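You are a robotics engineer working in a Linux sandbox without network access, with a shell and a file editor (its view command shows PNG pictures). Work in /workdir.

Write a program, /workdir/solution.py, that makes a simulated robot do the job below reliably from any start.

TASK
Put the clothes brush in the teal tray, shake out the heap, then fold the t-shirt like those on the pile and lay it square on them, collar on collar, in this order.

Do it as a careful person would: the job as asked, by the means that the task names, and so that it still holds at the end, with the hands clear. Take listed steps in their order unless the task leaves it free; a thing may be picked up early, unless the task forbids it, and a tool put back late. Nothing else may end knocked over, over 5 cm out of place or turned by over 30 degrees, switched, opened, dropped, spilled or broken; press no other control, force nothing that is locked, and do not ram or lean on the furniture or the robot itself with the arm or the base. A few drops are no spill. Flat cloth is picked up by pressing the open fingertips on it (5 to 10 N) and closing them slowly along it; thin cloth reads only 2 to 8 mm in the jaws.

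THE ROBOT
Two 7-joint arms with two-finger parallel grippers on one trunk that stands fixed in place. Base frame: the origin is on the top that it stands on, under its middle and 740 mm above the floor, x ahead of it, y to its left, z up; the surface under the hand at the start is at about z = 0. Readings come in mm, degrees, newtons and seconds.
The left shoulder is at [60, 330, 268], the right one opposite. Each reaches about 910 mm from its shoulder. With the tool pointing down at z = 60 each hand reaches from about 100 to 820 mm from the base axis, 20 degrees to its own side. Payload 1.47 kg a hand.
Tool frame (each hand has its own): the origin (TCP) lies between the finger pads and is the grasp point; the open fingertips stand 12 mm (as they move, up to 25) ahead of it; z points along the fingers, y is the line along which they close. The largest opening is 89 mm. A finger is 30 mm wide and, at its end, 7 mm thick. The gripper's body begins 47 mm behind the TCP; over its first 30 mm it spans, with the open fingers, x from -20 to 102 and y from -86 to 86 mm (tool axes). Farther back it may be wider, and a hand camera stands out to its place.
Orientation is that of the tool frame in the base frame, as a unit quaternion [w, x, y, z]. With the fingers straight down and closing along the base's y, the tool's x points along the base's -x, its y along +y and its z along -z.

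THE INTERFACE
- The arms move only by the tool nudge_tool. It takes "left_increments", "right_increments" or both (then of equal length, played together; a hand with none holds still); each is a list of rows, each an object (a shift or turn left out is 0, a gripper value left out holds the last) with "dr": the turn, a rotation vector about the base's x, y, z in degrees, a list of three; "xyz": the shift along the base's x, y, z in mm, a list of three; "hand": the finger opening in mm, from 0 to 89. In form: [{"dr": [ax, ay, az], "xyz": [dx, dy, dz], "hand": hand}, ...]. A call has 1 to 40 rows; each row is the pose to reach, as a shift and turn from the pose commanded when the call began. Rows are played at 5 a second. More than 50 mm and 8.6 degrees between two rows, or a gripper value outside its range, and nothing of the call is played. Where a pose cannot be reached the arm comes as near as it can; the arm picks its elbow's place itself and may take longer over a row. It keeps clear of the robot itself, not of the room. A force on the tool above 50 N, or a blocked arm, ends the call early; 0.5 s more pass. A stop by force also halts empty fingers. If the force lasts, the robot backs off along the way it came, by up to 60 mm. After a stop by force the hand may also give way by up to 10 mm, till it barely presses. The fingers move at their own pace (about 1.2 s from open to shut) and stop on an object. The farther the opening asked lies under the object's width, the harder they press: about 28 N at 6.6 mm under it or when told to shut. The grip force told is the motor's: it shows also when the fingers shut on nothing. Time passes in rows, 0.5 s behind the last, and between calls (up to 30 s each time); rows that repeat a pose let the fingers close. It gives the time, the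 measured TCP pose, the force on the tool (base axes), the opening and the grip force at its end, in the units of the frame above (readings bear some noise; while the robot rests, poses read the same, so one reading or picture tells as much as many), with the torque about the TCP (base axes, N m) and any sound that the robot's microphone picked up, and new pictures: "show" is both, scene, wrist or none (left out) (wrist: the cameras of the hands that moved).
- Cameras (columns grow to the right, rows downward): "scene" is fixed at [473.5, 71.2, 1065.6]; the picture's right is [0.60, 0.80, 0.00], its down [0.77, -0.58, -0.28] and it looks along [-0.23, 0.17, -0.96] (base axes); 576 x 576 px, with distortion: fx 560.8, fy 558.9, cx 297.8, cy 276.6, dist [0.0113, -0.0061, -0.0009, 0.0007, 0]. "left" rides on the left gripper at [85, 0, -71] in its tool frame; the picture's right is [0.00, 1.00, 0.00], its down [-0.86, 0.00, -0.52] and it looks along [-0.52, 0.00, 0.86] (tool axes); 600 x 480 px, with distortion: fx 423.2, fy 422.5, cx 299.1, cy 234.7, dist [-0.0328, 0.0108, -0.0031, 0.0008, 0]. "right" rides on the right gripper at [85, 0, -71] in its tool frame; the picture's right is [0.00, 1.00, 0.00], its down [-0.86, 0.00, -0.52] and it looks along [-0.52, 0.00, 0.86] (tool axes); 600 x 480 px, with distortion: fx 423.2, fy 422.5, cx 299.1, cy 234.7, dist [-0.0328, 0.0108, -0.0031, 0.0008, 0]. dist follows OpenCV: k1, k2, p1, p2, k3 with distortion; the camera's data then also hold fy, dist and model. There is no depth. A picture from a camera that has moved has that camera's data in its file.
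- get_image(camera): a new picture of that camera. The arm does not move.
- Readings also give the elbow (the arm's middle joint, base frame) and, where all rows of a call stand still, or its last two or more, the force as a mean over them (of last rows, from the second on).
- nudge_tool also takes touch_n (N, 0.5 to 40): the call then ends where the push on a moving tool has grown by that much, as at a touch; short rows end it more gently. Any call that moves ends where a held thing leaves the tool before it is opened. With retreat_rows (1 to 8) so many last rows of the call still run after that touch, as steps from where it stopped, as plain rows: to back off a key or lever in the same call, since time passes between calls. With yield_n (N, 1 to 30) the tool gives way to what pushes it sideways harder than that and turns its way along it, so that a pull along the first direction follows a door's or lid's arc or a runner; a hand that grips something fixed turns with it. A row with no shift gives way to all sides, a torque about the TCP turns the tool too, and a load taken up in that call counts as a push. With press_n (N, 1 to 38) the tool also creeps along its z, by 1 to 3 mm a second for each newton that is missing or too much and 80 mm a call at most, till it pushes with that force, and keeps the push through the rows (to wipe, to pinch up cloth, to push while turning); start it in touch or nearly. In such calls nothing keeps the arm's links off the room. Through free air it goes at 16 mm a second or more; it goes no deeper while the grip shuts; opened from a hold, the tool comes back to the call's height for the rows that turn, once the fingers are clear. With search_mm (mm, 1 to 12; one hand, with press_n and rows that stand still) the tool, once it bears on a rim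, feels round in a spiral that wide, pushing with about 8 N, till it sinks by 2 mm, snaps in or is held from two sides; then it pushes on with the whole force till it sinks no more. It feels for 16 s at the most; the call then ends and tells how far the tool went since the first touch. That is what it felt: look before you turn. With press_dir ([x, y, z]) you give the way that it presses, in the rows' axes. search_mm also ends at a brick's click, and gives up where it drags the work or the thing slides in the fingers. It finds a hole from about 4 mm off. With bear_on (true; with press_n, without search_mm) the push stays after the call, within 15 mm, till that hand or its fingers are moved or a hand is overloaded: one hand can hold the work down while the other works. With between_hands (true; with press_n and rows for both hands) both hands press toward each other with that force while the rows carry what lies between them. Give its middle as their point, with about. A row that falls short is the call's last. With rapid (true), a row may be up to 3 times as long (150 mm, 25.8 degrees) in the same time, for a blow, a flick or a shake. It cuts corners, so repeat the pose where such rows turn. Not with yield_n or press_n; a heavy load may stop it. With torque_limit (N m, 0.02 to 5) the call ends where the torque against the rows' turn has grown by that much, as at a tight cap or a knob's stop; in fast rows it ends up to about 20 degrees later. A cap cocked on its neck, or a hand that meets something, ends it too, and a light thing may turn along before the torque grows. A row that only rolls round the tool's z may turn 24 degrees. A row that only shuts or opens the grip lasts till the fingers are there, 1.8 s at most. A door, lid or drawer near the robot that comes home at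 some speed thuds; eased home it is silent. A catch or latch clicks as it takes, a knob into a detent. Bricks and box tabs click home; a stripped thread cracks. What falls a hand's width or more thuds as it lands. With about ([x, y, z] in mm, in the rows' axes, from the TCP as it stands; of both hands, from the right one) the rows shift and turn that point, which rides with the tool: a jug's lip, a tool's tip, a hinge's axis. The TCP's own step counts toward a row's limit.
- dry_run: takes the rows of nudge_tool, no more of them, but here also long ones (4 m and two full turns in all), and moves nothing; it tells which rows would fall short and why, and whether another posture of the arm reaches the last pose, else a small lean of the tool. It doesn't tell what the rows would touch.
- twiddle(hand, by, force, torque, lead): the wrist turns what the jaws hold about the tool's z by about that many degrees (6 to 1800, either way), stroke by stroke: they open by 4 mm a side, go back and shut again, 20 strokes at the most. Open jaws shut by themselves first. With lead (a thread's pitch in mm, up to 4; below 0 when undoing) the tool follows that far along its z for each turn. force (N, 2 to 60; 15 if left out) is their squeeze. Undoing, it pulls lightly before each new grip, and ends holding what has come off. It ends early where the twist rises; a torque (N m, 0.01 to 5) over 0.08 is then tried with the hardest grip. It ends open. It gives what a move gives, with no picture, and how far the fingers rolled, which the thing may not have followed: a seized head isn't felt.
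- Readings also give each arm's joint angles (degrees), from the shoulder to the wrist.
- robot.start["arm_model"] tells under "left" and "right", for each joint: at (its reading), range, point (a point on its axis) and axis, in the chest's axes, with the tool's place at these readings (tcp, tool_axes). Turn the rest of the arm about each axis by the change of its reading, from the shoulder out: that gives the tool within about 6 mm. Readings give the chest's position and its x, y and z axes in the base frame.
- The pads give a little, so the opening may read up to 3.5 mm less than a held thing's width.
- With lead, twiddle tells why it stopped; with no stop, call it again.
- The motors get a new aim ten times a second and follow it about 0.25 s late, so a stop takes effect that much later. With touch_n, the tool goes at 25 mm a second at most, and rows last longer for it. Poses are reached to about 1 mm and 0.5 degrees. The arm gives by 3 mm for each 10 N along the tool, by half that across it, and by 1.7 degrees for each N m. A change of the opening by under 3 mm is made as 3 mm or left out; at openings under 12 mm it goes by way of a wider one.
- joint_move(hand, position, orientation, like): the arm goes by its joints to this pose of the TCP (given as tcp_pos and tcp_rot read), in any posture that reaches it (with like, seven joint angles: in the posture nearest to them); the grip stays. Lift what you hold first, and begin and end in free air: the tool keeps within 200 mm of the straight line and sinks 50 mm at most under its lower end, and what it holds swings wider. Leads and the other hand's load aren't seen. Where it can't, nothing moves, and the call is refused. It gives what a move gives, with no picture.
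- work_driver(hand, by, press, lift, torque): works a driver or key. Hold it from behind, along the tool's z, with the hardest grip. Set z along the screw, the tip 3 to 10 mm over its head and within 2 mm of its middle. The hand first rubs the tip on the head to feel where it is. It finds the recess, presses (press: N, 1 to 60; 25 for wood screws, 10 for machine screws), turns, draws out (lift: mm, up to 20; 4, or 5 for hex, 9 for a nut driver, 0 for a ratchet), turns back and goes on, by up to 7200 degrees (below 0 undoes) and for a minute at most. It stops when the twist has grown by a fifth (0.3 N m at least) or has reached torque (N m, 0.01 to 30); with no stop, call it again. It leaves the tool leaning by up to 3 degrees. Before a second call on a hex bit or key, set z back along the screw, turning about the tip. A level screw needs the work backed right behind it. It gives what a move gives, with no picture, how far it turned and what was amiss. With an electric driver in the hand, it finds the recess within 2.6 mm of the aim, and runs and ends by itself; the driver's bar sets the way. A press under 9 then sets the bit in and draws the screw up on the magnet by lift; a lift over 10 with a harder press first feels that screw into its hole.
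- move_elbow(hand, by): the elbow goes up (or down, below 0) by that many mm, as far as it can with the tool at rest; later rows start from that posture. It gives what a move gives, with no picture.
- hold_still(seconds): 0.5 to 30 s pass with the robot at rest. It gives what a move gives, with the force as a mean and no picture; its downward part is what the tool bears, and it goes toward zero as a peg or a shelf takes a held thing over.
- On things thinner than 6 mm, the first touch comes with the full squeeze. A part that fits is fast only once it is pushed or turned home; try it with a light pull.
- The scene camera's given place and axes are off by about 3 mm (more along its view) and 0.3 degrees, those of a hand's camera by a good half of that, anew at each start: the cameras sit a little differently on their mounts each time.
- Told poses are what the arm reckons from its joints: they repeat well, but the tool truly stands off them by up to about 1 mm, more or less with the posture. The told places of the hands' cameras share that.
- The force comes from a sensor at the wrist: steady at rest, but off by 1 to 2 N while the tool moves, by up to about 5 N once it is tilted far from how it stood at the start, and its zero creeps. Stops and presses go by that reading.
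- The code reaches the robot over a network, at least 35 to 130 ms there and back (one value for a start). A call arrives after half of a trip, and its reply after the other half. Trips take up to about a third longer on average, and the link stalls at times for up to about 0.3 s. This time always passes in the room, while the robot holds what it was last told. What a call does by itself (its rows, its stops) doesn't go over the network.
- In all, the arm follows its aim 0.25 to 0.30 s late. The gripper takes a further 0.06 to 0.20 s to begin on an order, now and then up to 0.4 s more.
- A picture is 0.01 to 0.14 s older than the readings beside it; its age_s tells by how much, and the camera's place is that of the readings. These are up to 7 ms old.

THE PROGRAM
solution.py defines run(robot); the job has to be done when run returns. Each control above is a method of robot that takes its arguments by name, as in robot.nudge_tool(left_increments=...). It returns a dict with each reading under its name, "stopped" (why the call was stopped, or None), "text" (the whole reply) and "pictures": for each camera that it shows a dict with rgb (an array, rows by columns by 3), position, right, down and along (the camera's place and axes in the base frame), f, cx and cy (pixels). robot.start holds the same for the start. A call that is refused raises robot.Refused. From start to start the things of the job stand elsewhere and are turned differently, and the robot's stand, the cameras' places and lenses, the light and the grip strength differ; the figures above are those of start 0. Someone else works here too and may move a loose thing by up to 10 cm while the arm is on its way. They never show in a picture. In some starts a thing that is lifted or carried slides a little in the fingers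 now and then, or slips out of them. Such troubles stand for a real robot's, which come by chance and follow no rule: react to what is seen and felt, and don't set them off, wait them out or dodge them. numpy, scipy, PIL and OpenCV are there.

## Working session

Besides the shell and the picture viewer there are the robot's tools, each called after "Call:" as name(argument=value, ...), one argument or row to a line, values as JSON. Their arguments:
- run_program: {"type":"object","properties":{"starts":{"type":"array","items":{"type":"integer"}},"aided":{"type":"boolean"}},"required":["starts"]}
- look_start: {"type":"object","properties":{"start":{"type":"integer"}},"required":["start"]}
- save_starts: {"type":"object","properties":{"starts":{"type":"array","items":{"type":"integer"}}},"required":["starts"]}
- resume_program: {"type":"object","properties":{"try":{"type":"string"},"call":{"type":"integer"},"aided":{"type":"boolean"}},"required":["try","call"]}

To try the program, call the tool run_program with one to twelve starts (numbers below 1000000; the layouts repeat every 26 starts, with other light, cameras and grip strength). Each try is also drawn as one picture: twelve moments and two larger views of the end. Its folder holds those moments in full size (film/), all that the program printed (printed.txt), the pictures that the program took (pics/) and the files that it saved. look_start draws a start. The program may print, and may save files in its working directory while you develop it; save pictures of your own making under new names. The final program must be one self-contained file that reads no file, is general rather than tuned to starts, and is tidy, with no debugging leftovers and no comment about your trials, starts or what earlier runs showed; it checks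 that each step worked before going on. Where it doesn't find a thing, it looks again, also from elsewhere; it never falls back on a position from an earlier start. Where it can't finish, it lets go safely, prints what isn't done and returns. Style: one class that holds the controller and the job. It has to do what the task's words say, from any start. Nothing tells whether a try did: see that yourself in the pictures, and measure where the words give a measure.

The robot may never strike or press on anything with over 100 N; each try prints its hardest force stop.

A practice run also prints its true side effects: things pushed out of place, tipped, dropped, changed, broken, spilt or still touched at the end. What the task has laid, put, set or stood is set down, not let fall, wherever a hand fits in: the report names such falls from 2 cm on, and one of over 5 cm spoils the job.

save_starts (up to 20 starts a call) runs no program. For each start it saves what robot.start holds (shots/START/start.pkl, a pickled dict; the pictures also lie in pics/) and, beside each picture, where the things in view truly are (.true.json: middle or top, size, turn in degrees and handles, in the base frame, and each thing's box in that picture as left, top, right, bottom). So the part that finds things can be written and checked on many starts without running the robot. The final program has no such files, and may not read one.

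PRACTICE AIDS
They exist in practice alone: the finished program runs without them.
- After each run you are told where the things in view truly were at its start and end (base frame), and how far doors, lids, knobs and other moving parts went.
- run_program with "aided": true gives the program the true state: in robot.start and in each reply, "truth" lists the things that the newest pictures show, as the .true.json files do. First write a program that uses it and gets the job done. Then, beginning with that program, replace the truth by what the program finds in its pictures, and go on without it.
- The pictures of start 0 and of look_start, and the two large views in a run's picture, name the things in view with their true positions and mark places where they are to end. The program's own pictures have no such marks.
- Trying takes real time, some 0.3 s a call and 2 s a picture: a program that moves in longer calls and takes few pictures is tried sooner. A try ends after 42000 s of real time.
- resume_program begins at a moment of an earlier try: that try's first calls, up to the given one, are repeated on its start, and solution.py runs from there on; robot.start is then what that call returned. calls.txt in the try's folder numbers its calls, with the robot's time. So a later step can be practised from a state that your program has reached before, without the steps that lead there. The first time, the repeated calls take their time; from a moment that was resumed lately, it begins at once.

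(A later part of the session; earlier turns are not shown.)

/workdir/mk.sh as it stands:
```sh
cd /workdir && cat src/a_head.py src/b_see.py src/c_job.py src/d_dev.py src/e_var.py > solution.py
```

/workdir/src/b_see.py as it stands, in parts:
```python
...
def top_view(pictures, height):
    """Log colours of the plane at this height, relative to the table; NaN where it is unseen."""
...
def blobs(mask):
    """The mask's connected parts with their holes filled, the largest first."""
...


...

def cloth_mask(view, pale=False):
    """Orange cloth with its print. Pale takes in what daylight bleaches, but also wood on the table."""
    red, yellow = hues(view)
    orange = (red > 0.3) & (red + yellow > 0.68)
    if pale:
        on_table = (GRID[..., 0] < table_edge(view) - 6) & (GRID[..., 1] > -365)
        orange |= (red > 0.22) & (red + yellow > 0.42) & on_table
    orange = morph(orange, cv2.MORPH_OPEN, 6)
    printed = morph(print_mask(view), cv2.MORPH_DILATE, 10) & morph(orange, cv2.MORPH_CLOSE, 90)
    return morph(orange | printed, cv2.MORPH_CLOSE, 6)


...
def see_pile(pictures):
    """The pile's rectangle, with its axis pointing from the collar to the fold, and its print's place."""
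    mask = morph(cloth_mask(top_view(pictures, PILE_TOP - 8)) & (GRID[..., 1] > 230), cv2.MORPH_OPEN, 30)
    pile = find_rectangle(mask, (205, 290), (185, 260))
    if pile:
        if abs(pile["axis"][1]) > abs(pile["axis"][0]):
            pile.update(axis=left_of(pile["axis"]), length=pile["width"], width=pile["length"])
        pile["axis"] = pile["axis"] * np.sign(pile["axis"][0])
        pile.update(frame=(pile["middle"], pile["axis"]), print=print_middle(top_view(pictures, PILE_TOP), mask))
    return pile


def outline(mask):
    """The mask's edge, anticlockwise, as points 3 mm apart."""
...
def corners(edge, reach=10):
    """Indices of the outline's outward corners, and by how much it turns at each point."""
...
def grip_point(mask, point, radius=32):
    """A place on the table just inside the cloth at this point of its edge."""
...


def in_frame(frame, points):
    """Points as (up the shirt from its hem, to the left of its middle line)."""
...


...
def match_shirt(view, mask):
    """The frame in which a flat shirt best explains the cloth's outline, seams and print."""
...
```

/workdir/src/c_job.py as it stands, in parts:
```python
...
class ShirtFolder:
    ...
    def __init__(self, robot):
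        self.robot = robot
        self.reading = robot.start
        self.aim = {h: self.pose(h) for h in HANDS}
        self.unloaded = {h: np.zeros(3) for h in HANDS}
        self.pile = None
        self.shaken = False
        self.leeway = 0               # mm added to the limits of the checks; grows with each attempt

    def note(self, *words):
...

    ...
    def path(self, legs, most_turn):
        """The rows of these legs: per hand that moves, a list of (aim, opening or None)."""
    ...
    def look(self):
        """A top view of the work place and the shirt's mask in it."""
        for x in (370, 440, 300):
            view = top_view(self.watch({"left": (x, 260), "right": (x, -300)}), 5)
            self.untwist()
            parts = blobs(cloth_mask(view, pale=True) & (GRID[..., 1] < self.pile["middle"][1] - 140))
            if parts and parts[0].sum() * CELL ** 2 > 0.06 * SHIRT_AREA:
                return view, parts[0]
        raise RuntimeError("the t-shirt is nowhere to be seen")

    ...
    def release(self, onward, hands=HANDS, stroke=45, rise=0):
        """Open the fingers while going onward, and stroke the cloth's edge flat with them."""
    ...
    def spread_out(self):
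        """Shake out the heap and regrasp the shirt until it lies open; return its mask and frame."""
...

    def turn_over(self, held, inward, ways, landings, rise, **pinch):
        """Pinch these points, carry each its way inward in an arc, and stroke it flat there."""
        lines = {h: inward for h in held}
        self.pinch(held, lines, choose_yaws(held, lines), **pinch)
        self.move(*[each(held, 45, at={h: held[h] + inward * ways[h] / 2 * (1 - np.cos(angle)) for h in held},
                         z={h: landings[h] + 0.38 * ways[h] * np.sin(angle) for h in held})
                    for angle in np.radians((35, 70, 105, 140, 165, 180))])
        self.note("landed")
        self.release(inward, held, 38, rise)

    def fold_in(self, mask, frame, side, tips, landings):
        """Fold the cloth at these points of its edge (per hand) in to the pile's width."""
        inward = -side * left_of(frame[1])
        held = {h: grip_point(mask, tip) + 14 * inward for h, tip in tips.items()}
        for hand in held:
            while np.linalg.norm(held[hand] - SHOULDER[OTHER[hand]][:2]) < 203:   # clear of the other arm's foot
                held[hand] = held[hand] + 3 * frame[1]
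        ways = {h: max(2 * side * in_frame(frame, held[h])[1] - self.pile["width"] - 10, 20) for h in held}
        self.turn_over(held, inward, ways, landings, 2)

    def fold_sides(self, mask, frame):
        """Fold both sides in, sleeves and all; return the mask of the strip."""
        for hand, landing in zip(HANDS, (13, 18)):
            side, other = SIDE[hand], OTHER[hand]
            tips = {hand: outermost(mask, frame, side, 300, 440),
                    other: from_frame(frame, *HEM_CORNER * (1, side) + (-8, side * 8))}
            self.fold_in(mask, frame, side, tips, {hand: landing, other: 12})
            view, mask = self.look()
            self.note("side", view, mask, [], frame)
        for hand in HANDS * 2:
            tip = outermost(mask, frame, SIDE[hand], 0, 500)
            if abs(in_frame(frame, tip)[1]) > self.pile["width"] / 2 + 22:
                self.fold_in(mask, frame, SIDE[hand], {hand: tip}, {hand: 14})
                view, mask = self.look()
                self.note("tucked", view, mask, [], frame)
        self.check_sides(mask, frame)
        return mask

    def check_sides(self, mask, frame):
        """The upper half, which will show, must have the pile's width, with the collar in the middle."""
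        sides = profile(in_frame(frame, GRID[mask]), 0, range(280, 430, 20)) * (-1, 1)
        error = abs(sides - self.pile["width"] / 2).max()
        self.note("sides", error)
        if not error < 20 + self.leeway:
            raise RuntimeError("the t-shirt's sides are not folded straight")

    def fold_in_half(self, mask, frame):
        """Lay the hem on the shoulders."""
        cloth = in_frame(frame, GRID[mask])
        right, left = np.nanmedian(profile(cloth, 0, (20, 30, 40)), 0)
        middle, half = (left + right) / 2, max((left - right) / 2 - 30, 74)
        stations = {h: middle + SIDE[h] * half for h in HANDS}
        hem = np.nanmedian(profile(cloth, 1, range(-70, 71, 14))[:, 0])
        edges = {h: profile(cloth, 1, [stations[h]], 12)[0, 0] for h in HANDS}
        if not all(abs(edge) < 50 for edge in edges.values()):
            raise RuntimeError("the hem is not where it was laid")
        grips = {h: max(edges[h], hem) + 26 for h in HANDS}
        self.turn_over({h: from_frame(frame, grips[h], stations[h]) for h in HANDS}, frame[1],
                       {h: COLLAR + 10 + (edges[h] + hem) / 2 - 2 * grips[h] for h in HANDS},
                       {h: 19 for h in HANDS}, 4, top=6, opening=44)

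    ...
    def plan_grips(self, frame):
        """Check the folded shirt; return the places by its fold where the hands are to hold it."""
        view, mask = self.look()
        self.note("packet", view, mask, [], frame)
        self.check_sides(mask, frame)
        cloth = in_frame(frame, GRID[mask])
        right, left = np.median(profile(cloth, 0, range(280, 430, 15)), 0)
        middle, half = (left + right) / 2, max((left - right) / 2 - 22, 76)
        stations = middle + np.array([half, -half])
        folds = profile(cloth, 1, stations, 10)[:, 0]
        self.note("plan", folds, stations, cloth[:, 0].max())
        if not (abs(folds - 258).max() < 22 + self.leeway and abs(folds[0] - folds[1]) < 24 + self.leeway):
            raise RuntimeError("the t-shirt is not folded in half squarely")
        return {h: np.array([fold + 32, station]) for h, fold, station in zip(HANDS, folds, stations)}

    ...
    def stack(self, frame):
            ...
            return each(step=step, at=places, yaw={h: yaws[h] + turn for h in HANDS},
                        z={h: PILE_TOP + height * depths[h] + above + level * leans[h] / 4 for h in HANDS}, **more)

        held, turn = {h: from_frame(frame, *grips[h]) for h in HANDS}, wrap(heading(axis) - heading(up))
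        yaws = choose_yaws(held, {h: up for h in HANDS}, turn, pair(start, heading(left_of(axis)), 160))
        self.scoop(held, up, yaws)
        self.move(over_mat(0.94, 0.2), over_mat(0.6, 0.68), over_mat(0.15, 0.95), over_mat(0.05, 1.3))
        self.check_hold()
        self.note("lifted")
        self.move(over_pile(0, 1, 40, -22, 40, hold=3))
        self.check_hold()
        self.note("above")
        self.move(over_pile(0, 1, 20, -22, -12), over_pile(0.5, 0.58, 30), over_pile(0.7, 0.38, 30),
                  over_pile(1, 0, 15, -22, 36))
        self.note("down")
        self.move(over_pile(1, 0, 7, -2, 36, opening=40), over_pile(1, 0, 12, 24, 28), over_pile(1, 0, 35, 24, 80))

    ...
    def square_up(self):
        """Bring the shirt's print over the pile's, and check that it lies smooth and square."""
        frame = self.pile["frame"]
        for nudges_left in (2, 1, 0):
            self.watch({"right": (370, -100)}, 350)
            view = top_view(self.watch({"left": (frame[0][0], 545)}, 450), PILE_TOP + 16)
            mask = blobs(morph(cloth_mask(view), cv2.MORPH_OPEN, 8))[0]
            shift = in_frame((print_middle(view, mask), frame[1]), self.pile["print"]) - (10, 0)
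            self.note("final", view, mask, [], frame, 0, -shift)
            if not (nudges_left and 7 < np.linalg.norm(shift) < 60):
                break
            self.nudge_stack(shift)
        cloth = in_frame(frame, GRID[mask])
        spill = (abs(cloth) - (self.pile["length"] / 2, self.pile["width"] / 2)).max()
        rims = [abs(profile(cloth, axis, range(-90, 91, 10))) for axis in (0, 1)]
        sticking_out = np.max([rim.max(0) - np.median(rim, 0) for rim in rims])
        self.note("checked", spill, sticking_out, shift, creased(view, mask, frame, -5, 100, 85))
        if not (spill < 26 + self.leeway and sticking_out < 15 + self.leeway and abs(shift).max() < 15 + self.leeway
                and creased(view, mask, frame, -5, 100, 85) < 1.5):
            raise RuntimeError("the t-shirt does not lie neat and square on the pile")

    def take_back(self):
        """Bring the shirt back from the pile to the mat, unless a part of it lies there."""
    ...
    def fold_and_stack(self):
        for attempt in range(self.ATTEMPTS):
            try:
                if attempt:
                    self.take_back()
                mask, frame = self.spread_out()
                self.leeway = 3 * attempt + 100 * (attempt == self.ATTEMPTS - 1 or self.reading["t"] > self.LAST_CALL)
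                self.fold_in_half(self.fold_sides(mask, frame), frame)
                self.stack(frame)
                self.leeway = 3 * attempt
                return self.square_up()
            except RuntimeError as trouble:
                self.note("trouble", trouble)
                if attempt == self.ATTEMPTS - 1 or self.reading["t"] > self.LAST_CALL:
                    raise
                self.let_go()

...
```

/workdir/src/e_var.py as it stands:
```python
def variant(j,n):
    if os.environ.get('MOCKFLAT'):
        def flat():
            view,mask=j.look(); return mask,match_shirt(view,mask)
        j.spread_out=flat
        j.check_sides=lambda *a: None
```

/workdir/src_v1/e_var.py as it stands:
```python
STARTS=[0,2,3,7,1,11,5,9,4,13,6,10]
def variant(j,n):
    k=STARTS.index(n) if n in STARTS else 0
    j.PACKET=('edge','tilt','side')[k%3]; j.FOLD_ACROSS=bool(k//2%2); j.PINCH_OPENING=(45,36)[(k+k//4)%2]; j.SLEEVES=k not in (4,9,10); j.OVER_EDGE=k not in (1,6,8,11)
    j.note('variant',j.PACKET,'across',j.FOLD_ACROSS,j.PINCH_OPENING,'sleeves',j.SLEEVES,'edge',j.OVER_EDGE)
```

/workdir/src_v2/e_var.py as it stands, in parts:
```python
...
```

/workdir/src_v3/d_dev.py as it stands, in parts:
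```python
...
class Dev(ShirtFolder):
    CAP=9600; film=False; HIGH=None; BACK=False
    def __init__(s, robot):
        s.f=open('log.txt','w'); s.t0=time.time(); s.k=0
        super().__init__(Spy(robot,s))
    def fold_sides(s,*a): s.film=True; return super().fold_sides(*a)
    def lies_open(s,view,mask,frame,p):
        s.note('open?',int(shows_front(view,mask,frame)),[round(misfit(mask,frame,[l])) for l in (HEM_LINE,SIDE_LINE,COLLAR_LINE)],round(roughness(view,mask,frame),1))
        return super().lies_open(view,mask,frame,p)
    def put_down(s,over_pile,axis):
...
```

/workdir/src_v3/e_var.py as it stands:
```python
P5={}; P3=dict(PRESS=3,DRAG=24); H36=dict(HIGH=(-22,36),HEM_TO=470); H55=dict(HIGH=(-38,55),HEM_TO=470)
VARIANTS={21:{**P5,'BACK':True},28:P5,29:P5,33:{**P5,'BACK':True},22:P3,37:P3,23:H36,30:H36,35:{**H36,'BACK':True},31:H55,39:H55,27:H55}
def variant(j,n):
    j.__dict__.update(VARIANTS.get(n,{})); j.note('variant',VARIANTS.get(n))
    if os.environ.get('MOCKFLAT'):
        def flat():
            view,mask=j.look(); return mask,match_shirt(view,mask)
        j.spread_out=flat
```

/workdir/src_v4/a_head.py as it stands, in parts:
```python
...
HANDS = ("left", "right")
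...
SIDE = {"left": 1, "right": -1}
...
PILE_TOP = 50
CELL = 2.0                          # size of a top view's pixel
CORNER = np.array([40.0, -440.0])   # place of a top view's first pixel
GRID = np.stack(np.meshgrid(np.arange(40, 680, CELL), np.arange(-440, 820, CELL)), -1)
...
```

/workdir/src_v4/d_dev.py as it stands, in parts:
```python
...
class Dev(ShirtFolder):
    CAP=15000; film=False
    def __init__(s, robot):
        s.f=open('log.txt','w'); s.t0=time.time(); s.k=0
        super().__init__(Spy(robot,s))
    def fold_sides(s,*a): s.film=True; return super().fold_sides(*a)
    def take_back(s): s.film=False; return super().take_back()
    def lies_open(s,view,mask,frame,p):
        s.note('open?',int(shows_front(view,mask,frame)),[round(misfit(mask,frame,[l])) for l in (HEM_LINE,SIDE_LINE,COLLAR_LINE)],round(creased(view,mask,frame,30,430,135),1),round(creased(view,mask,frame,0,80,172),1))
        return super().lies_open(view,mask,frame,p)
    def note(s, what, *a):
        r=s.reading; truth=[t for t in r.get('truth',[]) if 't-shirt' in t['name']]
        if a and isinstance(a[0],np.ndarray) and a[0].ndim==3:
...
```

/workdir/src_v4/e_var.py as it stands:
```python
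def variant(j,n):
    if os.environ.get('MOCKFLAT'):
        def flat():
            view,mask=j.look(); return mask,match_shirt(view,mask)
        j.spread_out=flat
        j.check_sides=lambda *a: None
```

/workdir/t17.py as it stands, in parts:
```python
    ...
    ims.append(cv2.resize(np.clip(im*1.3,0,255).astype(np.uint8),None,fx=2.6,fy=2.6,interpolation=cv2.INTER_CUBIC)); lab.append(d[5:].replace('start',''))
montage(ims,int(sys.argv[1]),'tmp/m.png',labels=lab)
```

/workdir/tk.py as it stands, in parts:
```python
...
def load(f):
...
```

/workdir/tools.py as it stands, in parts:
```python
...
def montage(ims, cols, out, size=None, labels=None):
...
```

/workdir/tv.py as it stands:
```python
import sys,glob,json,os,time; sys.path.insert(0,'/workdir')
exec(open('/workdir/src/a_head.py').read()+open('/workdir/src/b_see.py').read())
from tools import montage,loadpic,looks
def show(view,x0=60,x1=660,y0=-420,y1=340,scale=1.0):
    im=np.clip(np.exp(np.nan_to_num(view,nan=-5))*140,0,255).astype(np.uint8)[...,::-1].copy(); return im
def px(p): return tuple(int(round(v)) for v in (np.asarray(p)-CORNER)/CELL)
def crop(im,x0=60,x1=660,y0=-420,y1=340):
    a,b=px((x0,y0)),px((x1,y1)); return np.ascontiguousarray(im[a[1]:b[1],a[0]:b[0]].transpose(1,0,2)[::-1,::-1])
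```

```bash
cd /workdir && python3 - <<'E'
def rep(a,b,n=1):
    global s
    assert s.count(a)==n,(s.count(a),a)
    s=s.replace(a,b)
p='src/b_see.py'; s=open(p).read()
rep('def cloth_mask(view, pale=False):','def cloth_mask(view, pale=True):')
rep('cloth_mask(top_view(pictures, PILE_TOP - 8)) &','cloth_mask(top_view(pictures, PILE_TOP - 8), False) &')
open(p,'w').write(s)
p='src/c_job.py'; s=open(p).read()
rep('cloth_mask(view, pale=True)','cloth_mask(view)',2)
rep('spill < 26 + self.leeway','spill < 29 + self.leeway')
rep('max((left - right) / 2 - 22, 76)','max((left - right) / 2 - 26, 76)')
rep('max((left - right) / 2 - 30, 74)','max((left - right) / 2 - 31, 74)')
rep('error = abs(sides - self.pile["width"] / 2).max()','error = abs(sides - self.pile["width"] / 2 - 2).max()')
rep('self.pile["width"] / 2 + 22:','self.pile["width"] / 2 + 23:')
rep('''        self.shaken = False
''','''        self.shaken = False
        self.stacked = False          # whether the shirt has been taken over the pile
''')
rep('''        self.note("lifted")
''','''        self.note("lifted")
        self.stacked = True
''')
rep('''                if attempt:
                    self.take_back()
                mask, frame = self.spread_out()
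''','''                if self.stacked:
                    self.take_back()
                mask, frame = self.spread_out()
                self.stacked = False
''')
rep('''    def fold_in(self, mask, frame, side, tips, landings):''','''    LAND, INSET, STROKE = (13, 18), 14, 38

    def fold_in(self, mask, frame, side, tips, landings):''')
rep('''        held = {h: grip_point(mask, tip) + 14 * inward for h, tip in tips.items()}
''','''        held = {h: grip_point(mask, tip) + (self.INSET if SIDE[h] == side else 14) * inward for h, tip in tips.items()}
''')
rep('''        ways = {h: max(2 * side * in_frame(frame, held[h])[1] - self.pile["width"] - 10, 20) for h in held}
        self.turn_over(held, inward, ways, landings, 2)''','''        ways = {h: max(2 * side * in_frame(frame, held[h])[1] - self.pile["width"] - 7 - landings[h] / 4, 20)
                for h in held}
        self.turn_over(held, inward, ways, landings, 2, self.STROKE)''')
rep('def turn_over(self, held, inward, ways, landings, rise, **pinch):','def turn_over(self, held, inward, ways, landings, rise, stroke=38, **pinch):')
rep('self.release(inward, held, 38, rise)','self.release(inward, held, stroke, rise)')
rep('zip(HANDS, (13, 18))','zip(HANDS, self.LAND)')
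open(p,'w').write(s)
p='src/d_dev.py'; s=open(p).read()
rep('CAP=15000','CAP=9600'); open(p,'w').write(s)
open('src/e_var.py','w').write('''V0=dict(LAND=(32,38)); V1=dict(LAND=(32,38),INSET=4); V2=dict(LAND=(20,26),INSET=4,STROKE=56); V3=dict(LAND=(50,54))
VARIANTS={50:V0,73:V0,66:V0,56:V1,76:V1,68:V1,47:V2,59:V2,70:V2,61:V3,64:V3,65:V3}
def variant(j,n):
    j.__dict__.update(VARIANTS.get(n,{})); j.note('variant',VARIANTS.get(n))
    if os.environ.get('MOCKFLAT'):
        def flat():
            view,mask=j.look(); return mask,match_shirt(view,mask)
        j.spread_out=flat
        j.check_sides=lambda *a: None
        j.ATTEMPTS=1; j.__dict__.update(V1)
''')
E
sh mk.sh; MOCKFLAT=1 timeout 500 python3 tm.py 21 1 flat; cut -c1-150 tmp/mock_start21/log.txt | head -24;  grep -i -A8 traceback tmp/mock_start21/log.txt
```

```text
Not done: the t-shirt does not lie neat and square on the pile
robot time 73.50000000000037
#0 0/0 variant None | l [416,432,348] o88.8 Fz0.0 r [389,48,314] o88.8 Fz0.0
#5 13/3 pressed | l [465,279,0] o40.0 Fz5.8 r [143,164,0] o40.0 Fz5.9
#6 15/4 pinched | l [465,259,0] o4.0 Fz10.9 r [143,144,0] o4.0 Fz12.4
#7 18/5 landed | l [464,-28,32] o4.0 Fz-0.0 r [143,84,12] o4.0 Fz0.0
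#9 22/6 side v01 ([124,0] [1,-0]) | l [370,260,490] o89.0 Fz0.0 r [370,-300,490] o89.0 Fz0.0
#10 25/6 pressed | l [141,-162,0] o40.0 Fz5.9 r [462,-273,0] o40.0 Fz5.9
#11 27/7 pinched | l [141,-142,0] o4.0 Fz12.4 r [462,-253,0] o4.0 Fz11.0
#12 30/8 landed | l [142,-86,12] o4.0 Fz0.0 r [463,17,38] o4.0 Fz-0.0
#14 35/9 side v02 ([124,0] [1,-0]) | l [370,260,490] o89.0 Fz0.0 r [370,-300,490] o89.0 Fz0.0
#15 37/9 pressed | l [132,83,3] o44.0 Fz4.9 r [132,-95,3] o44.0 Fz2.0
#16 39/10 pinched | l [154,83,3] o4.0 Fz24.3 r [154,-95,2] o4.0 Fz22.8
#17 43/11 landed | l [583,81,19] o4.0 Fz-0.0 r [582,-97,19] o4.0 Fz0.0
#19 47/12 packet v03 ([124,0] [1,-0]) | l [370,260,490] o89.0 Fz0.0 r [370,-300,490] o89.0 Fz0.0
#19 47/12 plan [252,249] [83,-87] 484.9 | l [370,260,490] o89.0 Fz0.0 r [370,-300,490] o89.0 Fz0.0
#21 52/13 pressed | l [385,82,2] o46.0 Fz21.2 r [381,-88,2] o46.0 Fz19.8
#22 54/14 scooped | l [405,82,7] o4.0 Fz13.5 r [401,-88,7] o4.0 Fz13.6
#23 56/15 lifted | l [590,82,262] o4.0 Fz0.1 r [589,-89,266] o4.0 Fz-0.1
#25 61/16 above | l [287,519,282] o4.0 Fz0.1 r [299,349,285] o4.0 Fz-0.1
#27 64/18 down | l [479,533,86] o4.0 Fz0.1 r [494,363,94] o4.0 Fz-0.1
#31 71/19 final v04 ([416,443] [1,0.07]) 0 [nan,nan] | l [416,545,450] o89.0 Fz0.0 r [370,-100,350] o89.0 Fz0.0
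#31 71/19 checked 13.7 6.6 [nan,nan] 0.0 | l [416,545,450] o89.0 Fz0.0 r [370,-100,350] o89.0 Fz0.0
#31 71/19 trouble the t-shirt does not lie neat and square on the pile | l [416,545,450] o89.0 Fz0.0 r [370,-100,350] o89.0 Fz0.0
```

```bash
cd /workdir && cp -r src src_v5
```

```text
(no output)
```

Call:
run_program(
  starts=[47,50,56,59,61,64,65,66,68,70,73,76],
  aided=true,
)

```text
start 47: the simulator could not run this start; take another

start 50: the program ran to its end; ended at 247 s after 105 calls; force stops 0; side effects: none; picture: runs/015_start50/film.png
truly, at the start (base frame, mm): clothes brush middle [433.0, 247.0, 15.0], turned 115.0 degrees; teal tray top [434.0, 631.0, 4.0], turned 91.0 degrees; orange t-shirt middle [429.0, -3.0, 38.0], its own corners (two of the hem, then the upper outer ends) [[453.0, -59.0, 4.0], [410.0, -17.0, 2.0], [443.0, 117.0, 1.0], [499.0, -8.0, 1.0]], the middle of its top edge [432.0, 22.0, 68.0], 16% lying open; folded orange t-shirt middle [385.0, 445.0, 40.0], turned 87.0 degrees; folded orange t-shirt middle [388.0, 444.0, 19.0], turned 84.0 degrees; shirt board middle [387.0, 443.0, 5.0], turned 85.0 degrees; teal tray middle [434.0, 631.0, 10.0], turned 91.0 degrees
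truly, at the end (base frame, mm): clothes brush middle [433.0, 633.0, 19.0], turned 90.0 degrees; teal tray top [434.0, 631.0, 4.0], turned 91.0 degrees; orange t-shirt middle [409.0, 446.0, 63.0], its own corners (two of the hem, then the upper outer ends) [[291.0, 386.0, 64.0], [299.0, 531.0, 58.0], [359.0, 480.0, 64.0], [365.0, 467.0, 59.0]], the middle of its top edge [295.0, 451.0, 52.0], 28% lying open; folded orange t-shirt middle [385.0, 445.0, 40.0], turned 87.0 degrees

start 56: the simulator could not run this start; take another

start 59: the program ran to its end; ended at 265 s after 109 calls; force stops 0; side effects: none; picture: runs/015_start59/film.png
truly, at the start (base frame, mm): clothes brush middle [484.0, 288.0, 15.0], turned 88.0 degrees; teal tray top [449.0, 650.0, 4.0], turned 88.0 degrees; orange t-shirt middle [429.0, -3.0, 38.0], its own corners (two of the hem, then the upper outer ends) [[453.0, -59.0, 4.0], [410.0, -17.0, 2.0], [443.0, 117.0, 1.0], [499.0, -8.0, 1.0]], the middle of its top edge [432.0, 22.0, 68.0], 16% lying open; folded orange t-shirt middle [345.0, 461.0, 40.0], turned 89.0 degrees; folded orange t-shirt middle [348.0, 459.0, 19.0], turned 87.0 degrees; shirt board middle [348.0, 460.0, 5.0], turned 88.0 degrees; teal tray middle [449.0, 650.0, 10.0], turned 88.0 degrees; yellow duster middle [118.0, 658.0, 22.0], its own corners [[-4.0, 639.0, 21.0], [58.0, 664.0, 0.0], [226.0, 642.0, 2.0], [251.0, 664.0, 25.0]], 20% lying open
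truly, at the end (base frame, mm): orange t-shirt middle [357.0, 465.0, 64.0], its own corners (two of the hem, then the upper outer ends) [[239.0, 386.0, 52.0], [249.0, 532.0, 67.0], [305.0, 465.0, 75.0], [319.0, 480.0, 59.0]], the middle of its top edge [244.0, 460.0, 59.0], 28% lying open; folded orange t-shirt middle [345.0, 461.0, 40.0], turned 89.0 degrees

start 61: the program ran to its end; ended at 207 s after 85 calls; force stops 0; side effects: none; picture: runs/015_start61/film.png
truly, at the start (base frame, mm): clothes brush middle [504.0, 257.0, 15.0], turned 64.0 degrees; teal tray top [421.0, 638.0, 4.0], turned 88.0 degrees; orange t-shirt middle [429.0, -3.0, 38.0], its own corners (two of the hem, then the upper outer ends) [[453.0, -59.0, 4.0], [410.0, -17.0, 2.0], [443.0, 117.0, 1.0], [499.0, -8.0, 1.0]], the middle of its top edge [432.0, 22.0, 68.0], 16% lying open; folded orange t-shirt middle [372.0, 447.0, 40.0], turned 94.0 degrees; folded orange t-shirt middle [371.0, 441.0, 19.0], turned 92.0 degrees; shirt board middle [374.0, 446.0, 5.0], turned 93.0 degrees; teal tray middle [421.0, 638.0, 10.0], turned 88.0 degrees
truly, at the end (base frame, mm): clothes brush middle [420.0, 637.0, 19.0], turned 88.0 degrees; teal tray top [421.0, 638.0, 4.0], turned 88.0 degrees; orange t-shirt middle [384.0, 450.0, 65.0], its own corners (two of the hem, then the upper outer ends) [[286.0, 395.0, 64.0], [288.0, 498.0, 61.0], [326.0, 458.0, 82.0], [334.0, 451.0, 79.0]], the middle of its top edge [275.0, 459.0, 52.0], 27% lying open; folded orange t-shirt middle [372.0, 447.0, 40.0], turned 94.0 degrees

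start 64: the simulator could not run this start; take another

start 65: the simulator could not run this start; take another

start 66: the program ran to its end; ended at 213 s after 88 calls; force stops 0; side effects: none; picture: runs/015_start66/film.png
truly, at the start (base frame, mm): clothes brush middle [463.0, 263.0, 15.0], turned 73.0 degrees; teal tray top [401.0, 636.0, 4.0], turned 93.0 degrees; orange t-shirt middle [441.0, 43.0, 38.0], its own corners (two of the hem, then the upper outer ends) [[417.0, 99.0, 4.0], [460.0, 57.0, 2.0], [427.0, -77.0, 1.0], [371.0, 48.0, 1.0]], the middle of its top edge [438.0, 18.0, 68.0], 16% lying open; folded orange t-shirt middle [428.0, 454.0, 40.0], turned 90.0 degrees; folded orange t-shirt middle [431.0, 451.0, 19.0], turned 87.0 degrees; teal tray middle [401.0, 636.0, 10.0], turned 93.0 degrees; shirt board middle [430.0, 453.0, 5.0], turned 88.0 degrees; yellow duster middle [118.0, 658.0, 22.0], its own corners [[-4.0, 639.0, 21.0], [58.0, 664.0, 0.0], [226.0, 642.0, 2.0], [251.0, 664.0, 25.0]], 20% lying open
truly, at the end (base frame, mm): clothes brush middle [401.0, 633.0, 19.0], turned 93.0 degrees; teal tray top [401.0, 636.0, 4.0], turned 93.0 degrees; orange t-shirt middle [440.0, 450.0, 66.0], its own corners (two of the hem, then the upper outer ends) [[351.0, 412.0, 71.0], [364.0, 523.0, 74.0], [380.0, 487.0, 81.0], [410.0, 438.0, 78.0]], the middle of its top edge [330.0, 453.0, 52.0], 27% lying open; folded orange t-shirt middle [428.0, 454.0, 40.0], turned 90.0 degrees

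start 68: the simulator could not run this start; take another

start 70: the program ran to its end; ended at 243 s after 100 calls; force stops 0; side effects: none; picture: runs/015_start70/film.png
truly, at the start (base frame, mm): clothes brush middle [513.0, 250.0, 15.0], turned 88.0 degrees; teal tray top [407.0, 638.0, 4.0], turned 94.0 degrees; orange t-shirt middle [432.0, 29.0, 37.0], its own corners (two of the hem, then the upper outer ends) [[349.0, 38.0, 2.0], [440.0, 55.0, 2.0], [450.0, -73.0, 1.0], [375.0, 103.0, 1.0]], the middle of its top edge [528.0, -35.0, 2.0], 17% lying open; folded orange t-shirt middle [388.0, 442.0, 40.0], turned 87.0 degrees; folded orange t-shirt middle [391.0, 442.0, 19.0], turned 84.0 degrees; shirt board middle [391.0, 441.0, 5.0], turned 86.0 degrees; teal tray middle [407.0, 638.0, 10.0], turned 94.0 degrees
truly, at the end (base frame, mm): clothes brush middle [408.0, 636.0, 19.0], turned 94.0 degrees; orange t-shirt middle [399.0, 444.0, 65.0], its own corners (two of the hem, then the upper outer ends) [[287.0, 399.0, 60.0], [301.0, 547.0, 52.0], [365.0, 418.0, 86.0], [365.0, 439.0, 71.0]], the middle of its top edge [283.0, 451.0, 52.0], 28% lying open; folded orange t-shirt middle [389.0, 442.0, 40.0], turned 87.0 degrees

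start 73: the simulator could not run this start; take another

start 76: the program ran to its end; ended at 238 s after 99 calls; force stops 0; side effects: none; picture: runs/015_start76/film.png
truly, at the start (base frame, mm): clothes brush middle [433.0, 247.0, 15.0], turned 115.0 degrees; teal tray top [434.0, 631.0, 4.0], turned 91.0 degrees; orange t-shirt middle [429.0, -3.0, 38.0], its own corners (two of the hem, then the upper outer ends) [[453.0, -59.0, 4.0], [410.0, -17.0, 2.0], [443.0, 117.0, 1.0], [499.0, -8.0, 1.0]], the middle of its top edge [432.0, 22.0, 68.0], 16% lying open; folded orange t-shirt middle [385.0, 445.0, 40.0], turned 87.0 degrees; folded orange t-shirt middle [388.0, 444.0, 19.0], turned 84.0 degrees; shirt board middle [387.0, 443.0, 5.0], turned 85.0 degrees; teal tray middle [434.0, 631.0, 10.0], turned 91.0 degrees
truly, at the end (base frame, mm): clothes brush middle [435.0, 629.0, 19.0], turned 91.0 degrees; teal tray top [434.0, 631.0, 4.0], turned 91.0 degrees; orange t-shirt middle [398.0, 450.0, 66.0], its own corners (two of the hem, then the upper outer ends) [[301.0, 414.0, 59.0], [300.0, 521.0, 56.0], [338.0, 486.0, 67.0], [344.0, 463.0, 66.0]], the middle of its top edge [288.0, 465.0, 52.0], 26% lying open; folded orange t-shirt middle [385.0, 445.0, 40.0], turned 87.0 degrees
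```

```bash
cd /workdir; ls runs | grep -E '^01[45]'| tr '\n' ' '; echo; for d in runs/014_* runs/015_start{47,56,64,65,68,73}; do [ -d $d ] || continue; echo "== $d $(stat -c %y $d/text.txt | cut -c12-19) link $(stat -c %y $d/.link 2>/dev/null| cut -c12-19) calls $(grep -c '^# ' $d/text.txt) printed: $(head -c 200 $d/printed.txt)"; tail -1 $d/log.txt | cut -c1-150; done; df -h /workdir /tmp | tail -2; free -m | head -2; du -sh runs
```

```text
015_start47 015_start50 015_start56 015_start59 015_start61 015_start64 015_start65 015_start66 015_start68 015_start70 015_start73 015_start76 
== runs/015_start47 21:44:18 link 21:44:18 calls 19 printed: 
#18 38/374 pinched | l [371,419,490] o88.8 Fz0.2 r [438,89,6] o13.6 Fz7.8
== runs/015_start56 21:44:14 link 21:44:14 calls 19 printed: 
#18 40/345 pinched | l [370,420,490] o88.9 Fz0.1 r [436,93,3] o8.0 Fz7.0
== runs/015_start64 21:46:37 link 21:46:37 calls 19 printed: 
#18 40/399 pinched | l [371,419,490] o88.8 Fz0.1 r [437,91,3] o11.2 Fz6.3
== runs/015_start65 21:46:06 link 21:46:06 calls 19 printed: 
#18 38/420 pinched | l [388,98,8] o12.1 Fz13.8 r [371,-418,490] o88.9 Fz-0.3
== runs/015_start68 21:48:23 link 21:48:23 calls 19 printed: 
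#18 41/473 pinched | l [393,96,10] o11.9 Fz15.3 r [370,-418,490] o88.7 Fz0.2
== runs/015_start73 21:46:31 link 21:46:31 calls 19 printed: 
#18 41/388 pinched | l [371,419,490] o88.8 Fz-0.2 r [440,93,4] o11.3 Fz5.3
/dev/vda        252G  4.7G   77G   6% /
/dev/vda        252G  4.7G   77G   6% /
               total        used        free      shared  buff/cache   available
Mem:            3984         375        3538          13         308        3609
2.9G	runs
```

```bash
cd /workdir && python3 - <<'E'
import glob,re
for d in sorted(glob.glob('runs/009_*')+glob.glob('runs/012_*')+glob.glob('runs/013_*')+glob.glob('runs/015_*')):
    L=[l for l in open(d+'/log.txt') if l.startswith('#')]; out=[]; mx=(0,)
    P=[(int(m[1]),int(m[2]),int(m[3]),m[4],l) for l in L for m in [re.match(r'#(\d+) (\d+)/(\d+) (\S+)',l)]]
    for a,b in zip(P,P[1:]):
        if a[3]=='pinched' and b[3]=='tail':
            o=re.findall(r'([lr]) \[(-?\d+),(-?\d+),(-?\d+)\] o([\d.]+)',a[4]); o=[x for x in o if int(x[3])<30][0]
            out.append('%s(%s,%s) o%s %dc %ds'%(o[0],o[1],o[2],o[4],b[0]-a[0],b[2]-a[2]))
        if b[0]>a[0] and (b[2]-a[2])/(b[0]-a[0])>mx[0]: mx=((b[2]-a[2])//(b[0]-a[0]),a[3],b[3])
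    print(d[5:].replace('start',''),' | '.join(out[:2]),' max/call',*mx)
E
grep -n -A24 '^# 19 ' runs/015_start47/text.txt | cut -c1-160 | head -30; cat runs/015_start50/calls.txt | sed -n 17,26p | cut -c1-200
```

```text
400:# 19 nudge_tool 
401- t: 39.7
402-left_tcp_pos: [371.3, 419.2, 514.5]
403-left_tcp_rot: [0.0, 0.706, 0.708, 0.001]
404-left_force: [0.3, -0.1, 0.3]
405-left_torque: [0.02, 0.04, 0.01]
406-left_opening: 88.8
407-left_gripper_force: 0.1
408-left_joint angles: [-26.2, -18.5, 7.0, 86.7, 2.3, 111.6, 71.6]
409-left_elbow: [23.8, 304.9, 562.0]
410-right_tcp_pos: [434.7, 87.3, 136.9]
411-right_tcp_rot: [-0.001, 0.812, 0.584, -0.001]
412-right_force: [-0.2, -0.2, -0.6]
413-right_torque: [0.02, -0.01, -0.01]
414-right_opening: 13.2
415-right_gripper_force: 23.0
416-right_joint angles: [34.2, 23.3, 15.8, 102.6, -7.3, 55.2, -18.5]
417-right_elbow: [186.2, -226.9, 517.1]
418-right joints allow a turn about the tool's z of: [210.0, -180.0]
419-chest position: [-0.2, 0.1, 267.9]
420-chest axes: [[1.0, 0.0, 0.0], [0.0, 1.0, 0.0], [0.0, 0.0, 1.0]]
17 34.3 s nudge_tool
18 35.8 s nudge_tool
19 38.0 s nudge_tool
20 40.3 s nudge_tool
21 43.3 s nudge_tool
22 46.1 s nudge_tool
23 48.0 s nudge_tool
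24 49.4 s nudge_tool
25 55.8 s nudge_tool
26 59.5 s nudge_toolTraceback (most recent call last):
  File "<stdin>", line 7, in <module>
IndexError: list index out of range
```

```bash
cd /workdir && python3 - <<'E'
import glob,re
for d in sorted(glob.glob('runs/012_*')+glob.glob('runs/013_*')+glob.glob('runs/015_*')):
    L=[l for l in open(d+'/log.txt') if l.startswith('#')]; out=[]; mx=(0,)
    P=[(int(m[1]),int(m[2]),int(m[3]),m[4],l) for l in L for m in [re.match(r'#(\d+) (\d+)/(\d+) (\S+)',l)]]
    for a,b in zip(P,P[1:]):
        if a[3]=='pinched' and b[3]=='tail':
            o=re.findall(r'([lr]) \[(-?\d+),(-?\d+),(-?\d+)\] o([\d.]+)',a[4]); o=min(o,key=lambda x:int(x[3]))
            out.append('%s(%s,%s) o%s %dc %ds'%(o[0],o[1],o[2],o[4],b[0]-a[0],b[2]-a[2]))
        if b[0]>a[0] and (b[2]-a[2])/(b[0]-a[0])>mx[0]: mx=((b[2]-a[2])//(b[0]-a[0]),a[3],b[3])
    print(d[5:].replace('start',''),' | '.join(out[:2]),' max/call',*mx)
E
```

```text
012_21 r(482,38) o7.6 2c 416s | l(433,-117) o4.3 2c 326s  max/call 208 pinched tail
012_22 r(534,-27) o6.0 2c 408s | l(377,-56) o7.9 3c 563s  max/call 220 tail pressed
012_23 r(464,60) o14.1 2c 553s | l(400,-127) o4.4 2c 368s  max/call 276 pinched tail
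012_27 r(515,-4) o5.5 2c 344s | l(383,-68) o5.9 3c 468s  max/call 183 pinched landed
012_28 r(397,71) o5.1 3c 471s | l(381,-120) o6.3 2c 424s  max/call 212 pinched tail
012_29 r(348,74) o5.6 2c 369s | l(296,-83) o2.8 2c 324s  max/call 189 pinched landed
012_30 r(432,82) o12.0 2c 471s | l(410,-90) o4.3 3c 434s  max/call 235 pinched tail
012_31 r(434,-53) o9.8 2c 500s | l(413,-78) o4.7 3c 509s  max/call 250 pinched tail
012_33 r(534,16) o6.5 2c 331s | l(316,42) o7.2 2c 386s  max/call 238 pinched stretch
012_35 r(454,48) o5.6 2c 372s | l(350,-35) o5.2 2c 380s  max/call 197 pinched tail
012_37 r(398,71) o7.2 2c 441s | l(377,-118) o10.5 2c 473s  max/call 236 pinched tail
012_39 r(487,81) o7.5 2c 455s | l(411,-95) o4.9 3c 451s  max/call 227 pinched tail
013_40 r(395,71) o5.9 3c 532s | l(385,-109) o7.0 2c 442s  max/call 287 pinched landed
013_41 r(431,46) o6.0 2c 572s | l(340,-121) o9.2 2c 531s  max/call 504 tail pressed
013_42 r(398,70) o8.0 2c 431s | l(425,-106) o5.6 2c 385s  max/call 261 tail tail
013_44 r(433,-64) o4.5 2c 433s | l(395,-116) o6.4 2c 413s  max/call 216 pinched tail
013_45 r(467,77) o8.6 2c 454s | l(390,-100) o5.1 2c 448s  max/call 302 pinched landed
013_46 r(480,21) o8.4 2c 501s | l(387,-14) o5.9 3c 527s  max/call 270 pinched tail
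013_47 r(539,-22) o6.0 2c 411s | l(459,-64) o6.4 3c 422s  max/call 206 tail pressed
013_50 r(374,45) o10.3 3c 651s  max/call 217 pinched tail
013_56 r(433,78) o9.5 2c 489s | l(341,-113) o4.9 2c 612s  max/call 306 pinched tail
013_58 r(468,57) o14.5 2c 564s | l(409,-115) o5.2 2c 383s  max/call 282 pinched tail
013_60 r(467,78) o8.4 2c 486s | l(375,-102) o4.0 2c 398s  max/call 243 pinched tail
013_63 r(483,84) o12.1 2c 496s | l(421,-95) o5.9 3c 451s  max/call 248 pinched tail
015_47   max/call 176 pressed pinched
015_50 r(531,18) o6.0 2c 539s | l(340,31) o3.6 2c 437s  max/call 306 tail pressed
015_56   max/call 151 pressed pinched
015_59 r(528,15) o6.0 2c 510s | l(340,38) o4.1 2c 407s  max/call 263 tail pressed
015_61 r(538,13) o6.3 2c 529s | l(338,47) o7.2 2c 518s  max/call 264 pinched tail
015_64   max/call 194 pressed pinched
015_65   max/call 204 pressed pinched
015_66 r(344,49) o7.6 2c 630s | l(291,-88) o5.5 2c 452s  max/call 315 pinched tail
015_68   max/call 238 pressed pinched
015_70 r(432,-60) o6.1 2c 586s | l(379,-94) o6.1 3c 605s  max/call 300 tail pressed
015_73   max/call 185 pressed pinched
015_76 r(532,19) o6.0 2c 530s | l(320,14) o4.4 2c 523s  max/call 278 tail pressed
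```

```bash
cd /workdir && cat > tmp/a.py <<'E'
import sys; sys.path.insert(0,'/workdir')
from tv import *
import pickle
ims=[];lab=[]
for s in ('015_start47','015_start65','015_start70','015_start50','015_start56','015_start66','013_start58','013_start46'):
    v=pickle.load(open(f'runs/{s}/v01.pkl','rb')); view=v['view'].astype(np.float32); mask=blobs(cloth_mask(view)&(GRID[...,1]<290))[0]
    k=3; im=cv2.resize(show(view),None,fx=k,fy=k,interpolation=cv2.INTER_CUBIC); P=lambda p:tuple(int(x) for x in k*((np.asarray(p)-CORNER)/CELL+.5))
    edge=outline(mask); idx,turn=corners(edge,7)
    for i in idx:
        near=(np.linalg.norm(GRID[mask]-edge[i],axis=1)<70).mean()*mask.sum()*4/(np.pi*70**2)
        cv2.circle(im,P(edge[i]),4,(255,255,0),-1); cv2.putText(im,'%d/%d'%(turn[i],100*near),P(edge[i]),0,0.55,(255,255,255),2)
    a,b=P((300,-130)),P((580,170)); ims.append(im[a[1]:b[1],a[0]:b[0]]); lab.append(s[-2:])
montage(ims,4,'tmp/m.png',labels=lab)
E
python3 tmp/a.py
```

```text
(no output)
```

```bash
cd /workdir && ls && wc -l src/*.py solution.py
```

```text
__pycache__
base.py
exp.py
exp005.py
fake.py
fv.py
kin.py
mk.sh
mock.py
pics
rd.py
runs
shots
solution.py
src
src_v1
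src_v2
src_v3
src_v4
src_v5
start0
sv.py
sv2.py
t1.py
t10.py
t11.py
t12.py
t13.py
t14.py
t15.py
t16.py
t17.py
t2.py
t3.py
t4.py
t5.py
t6.py
t7.py
t8.py
t9.py
tf.py
tfit.py
tk.py
tm.py
tmp
tools.py
tv.py
   148 src/a_head.py
   290 src/b_see.py
   651 src/c_job.py
    45 src/d_dev.py
    10 src/e_var.py
    25 src/x_exp.py
  1144 solution.py
  2313 total
```

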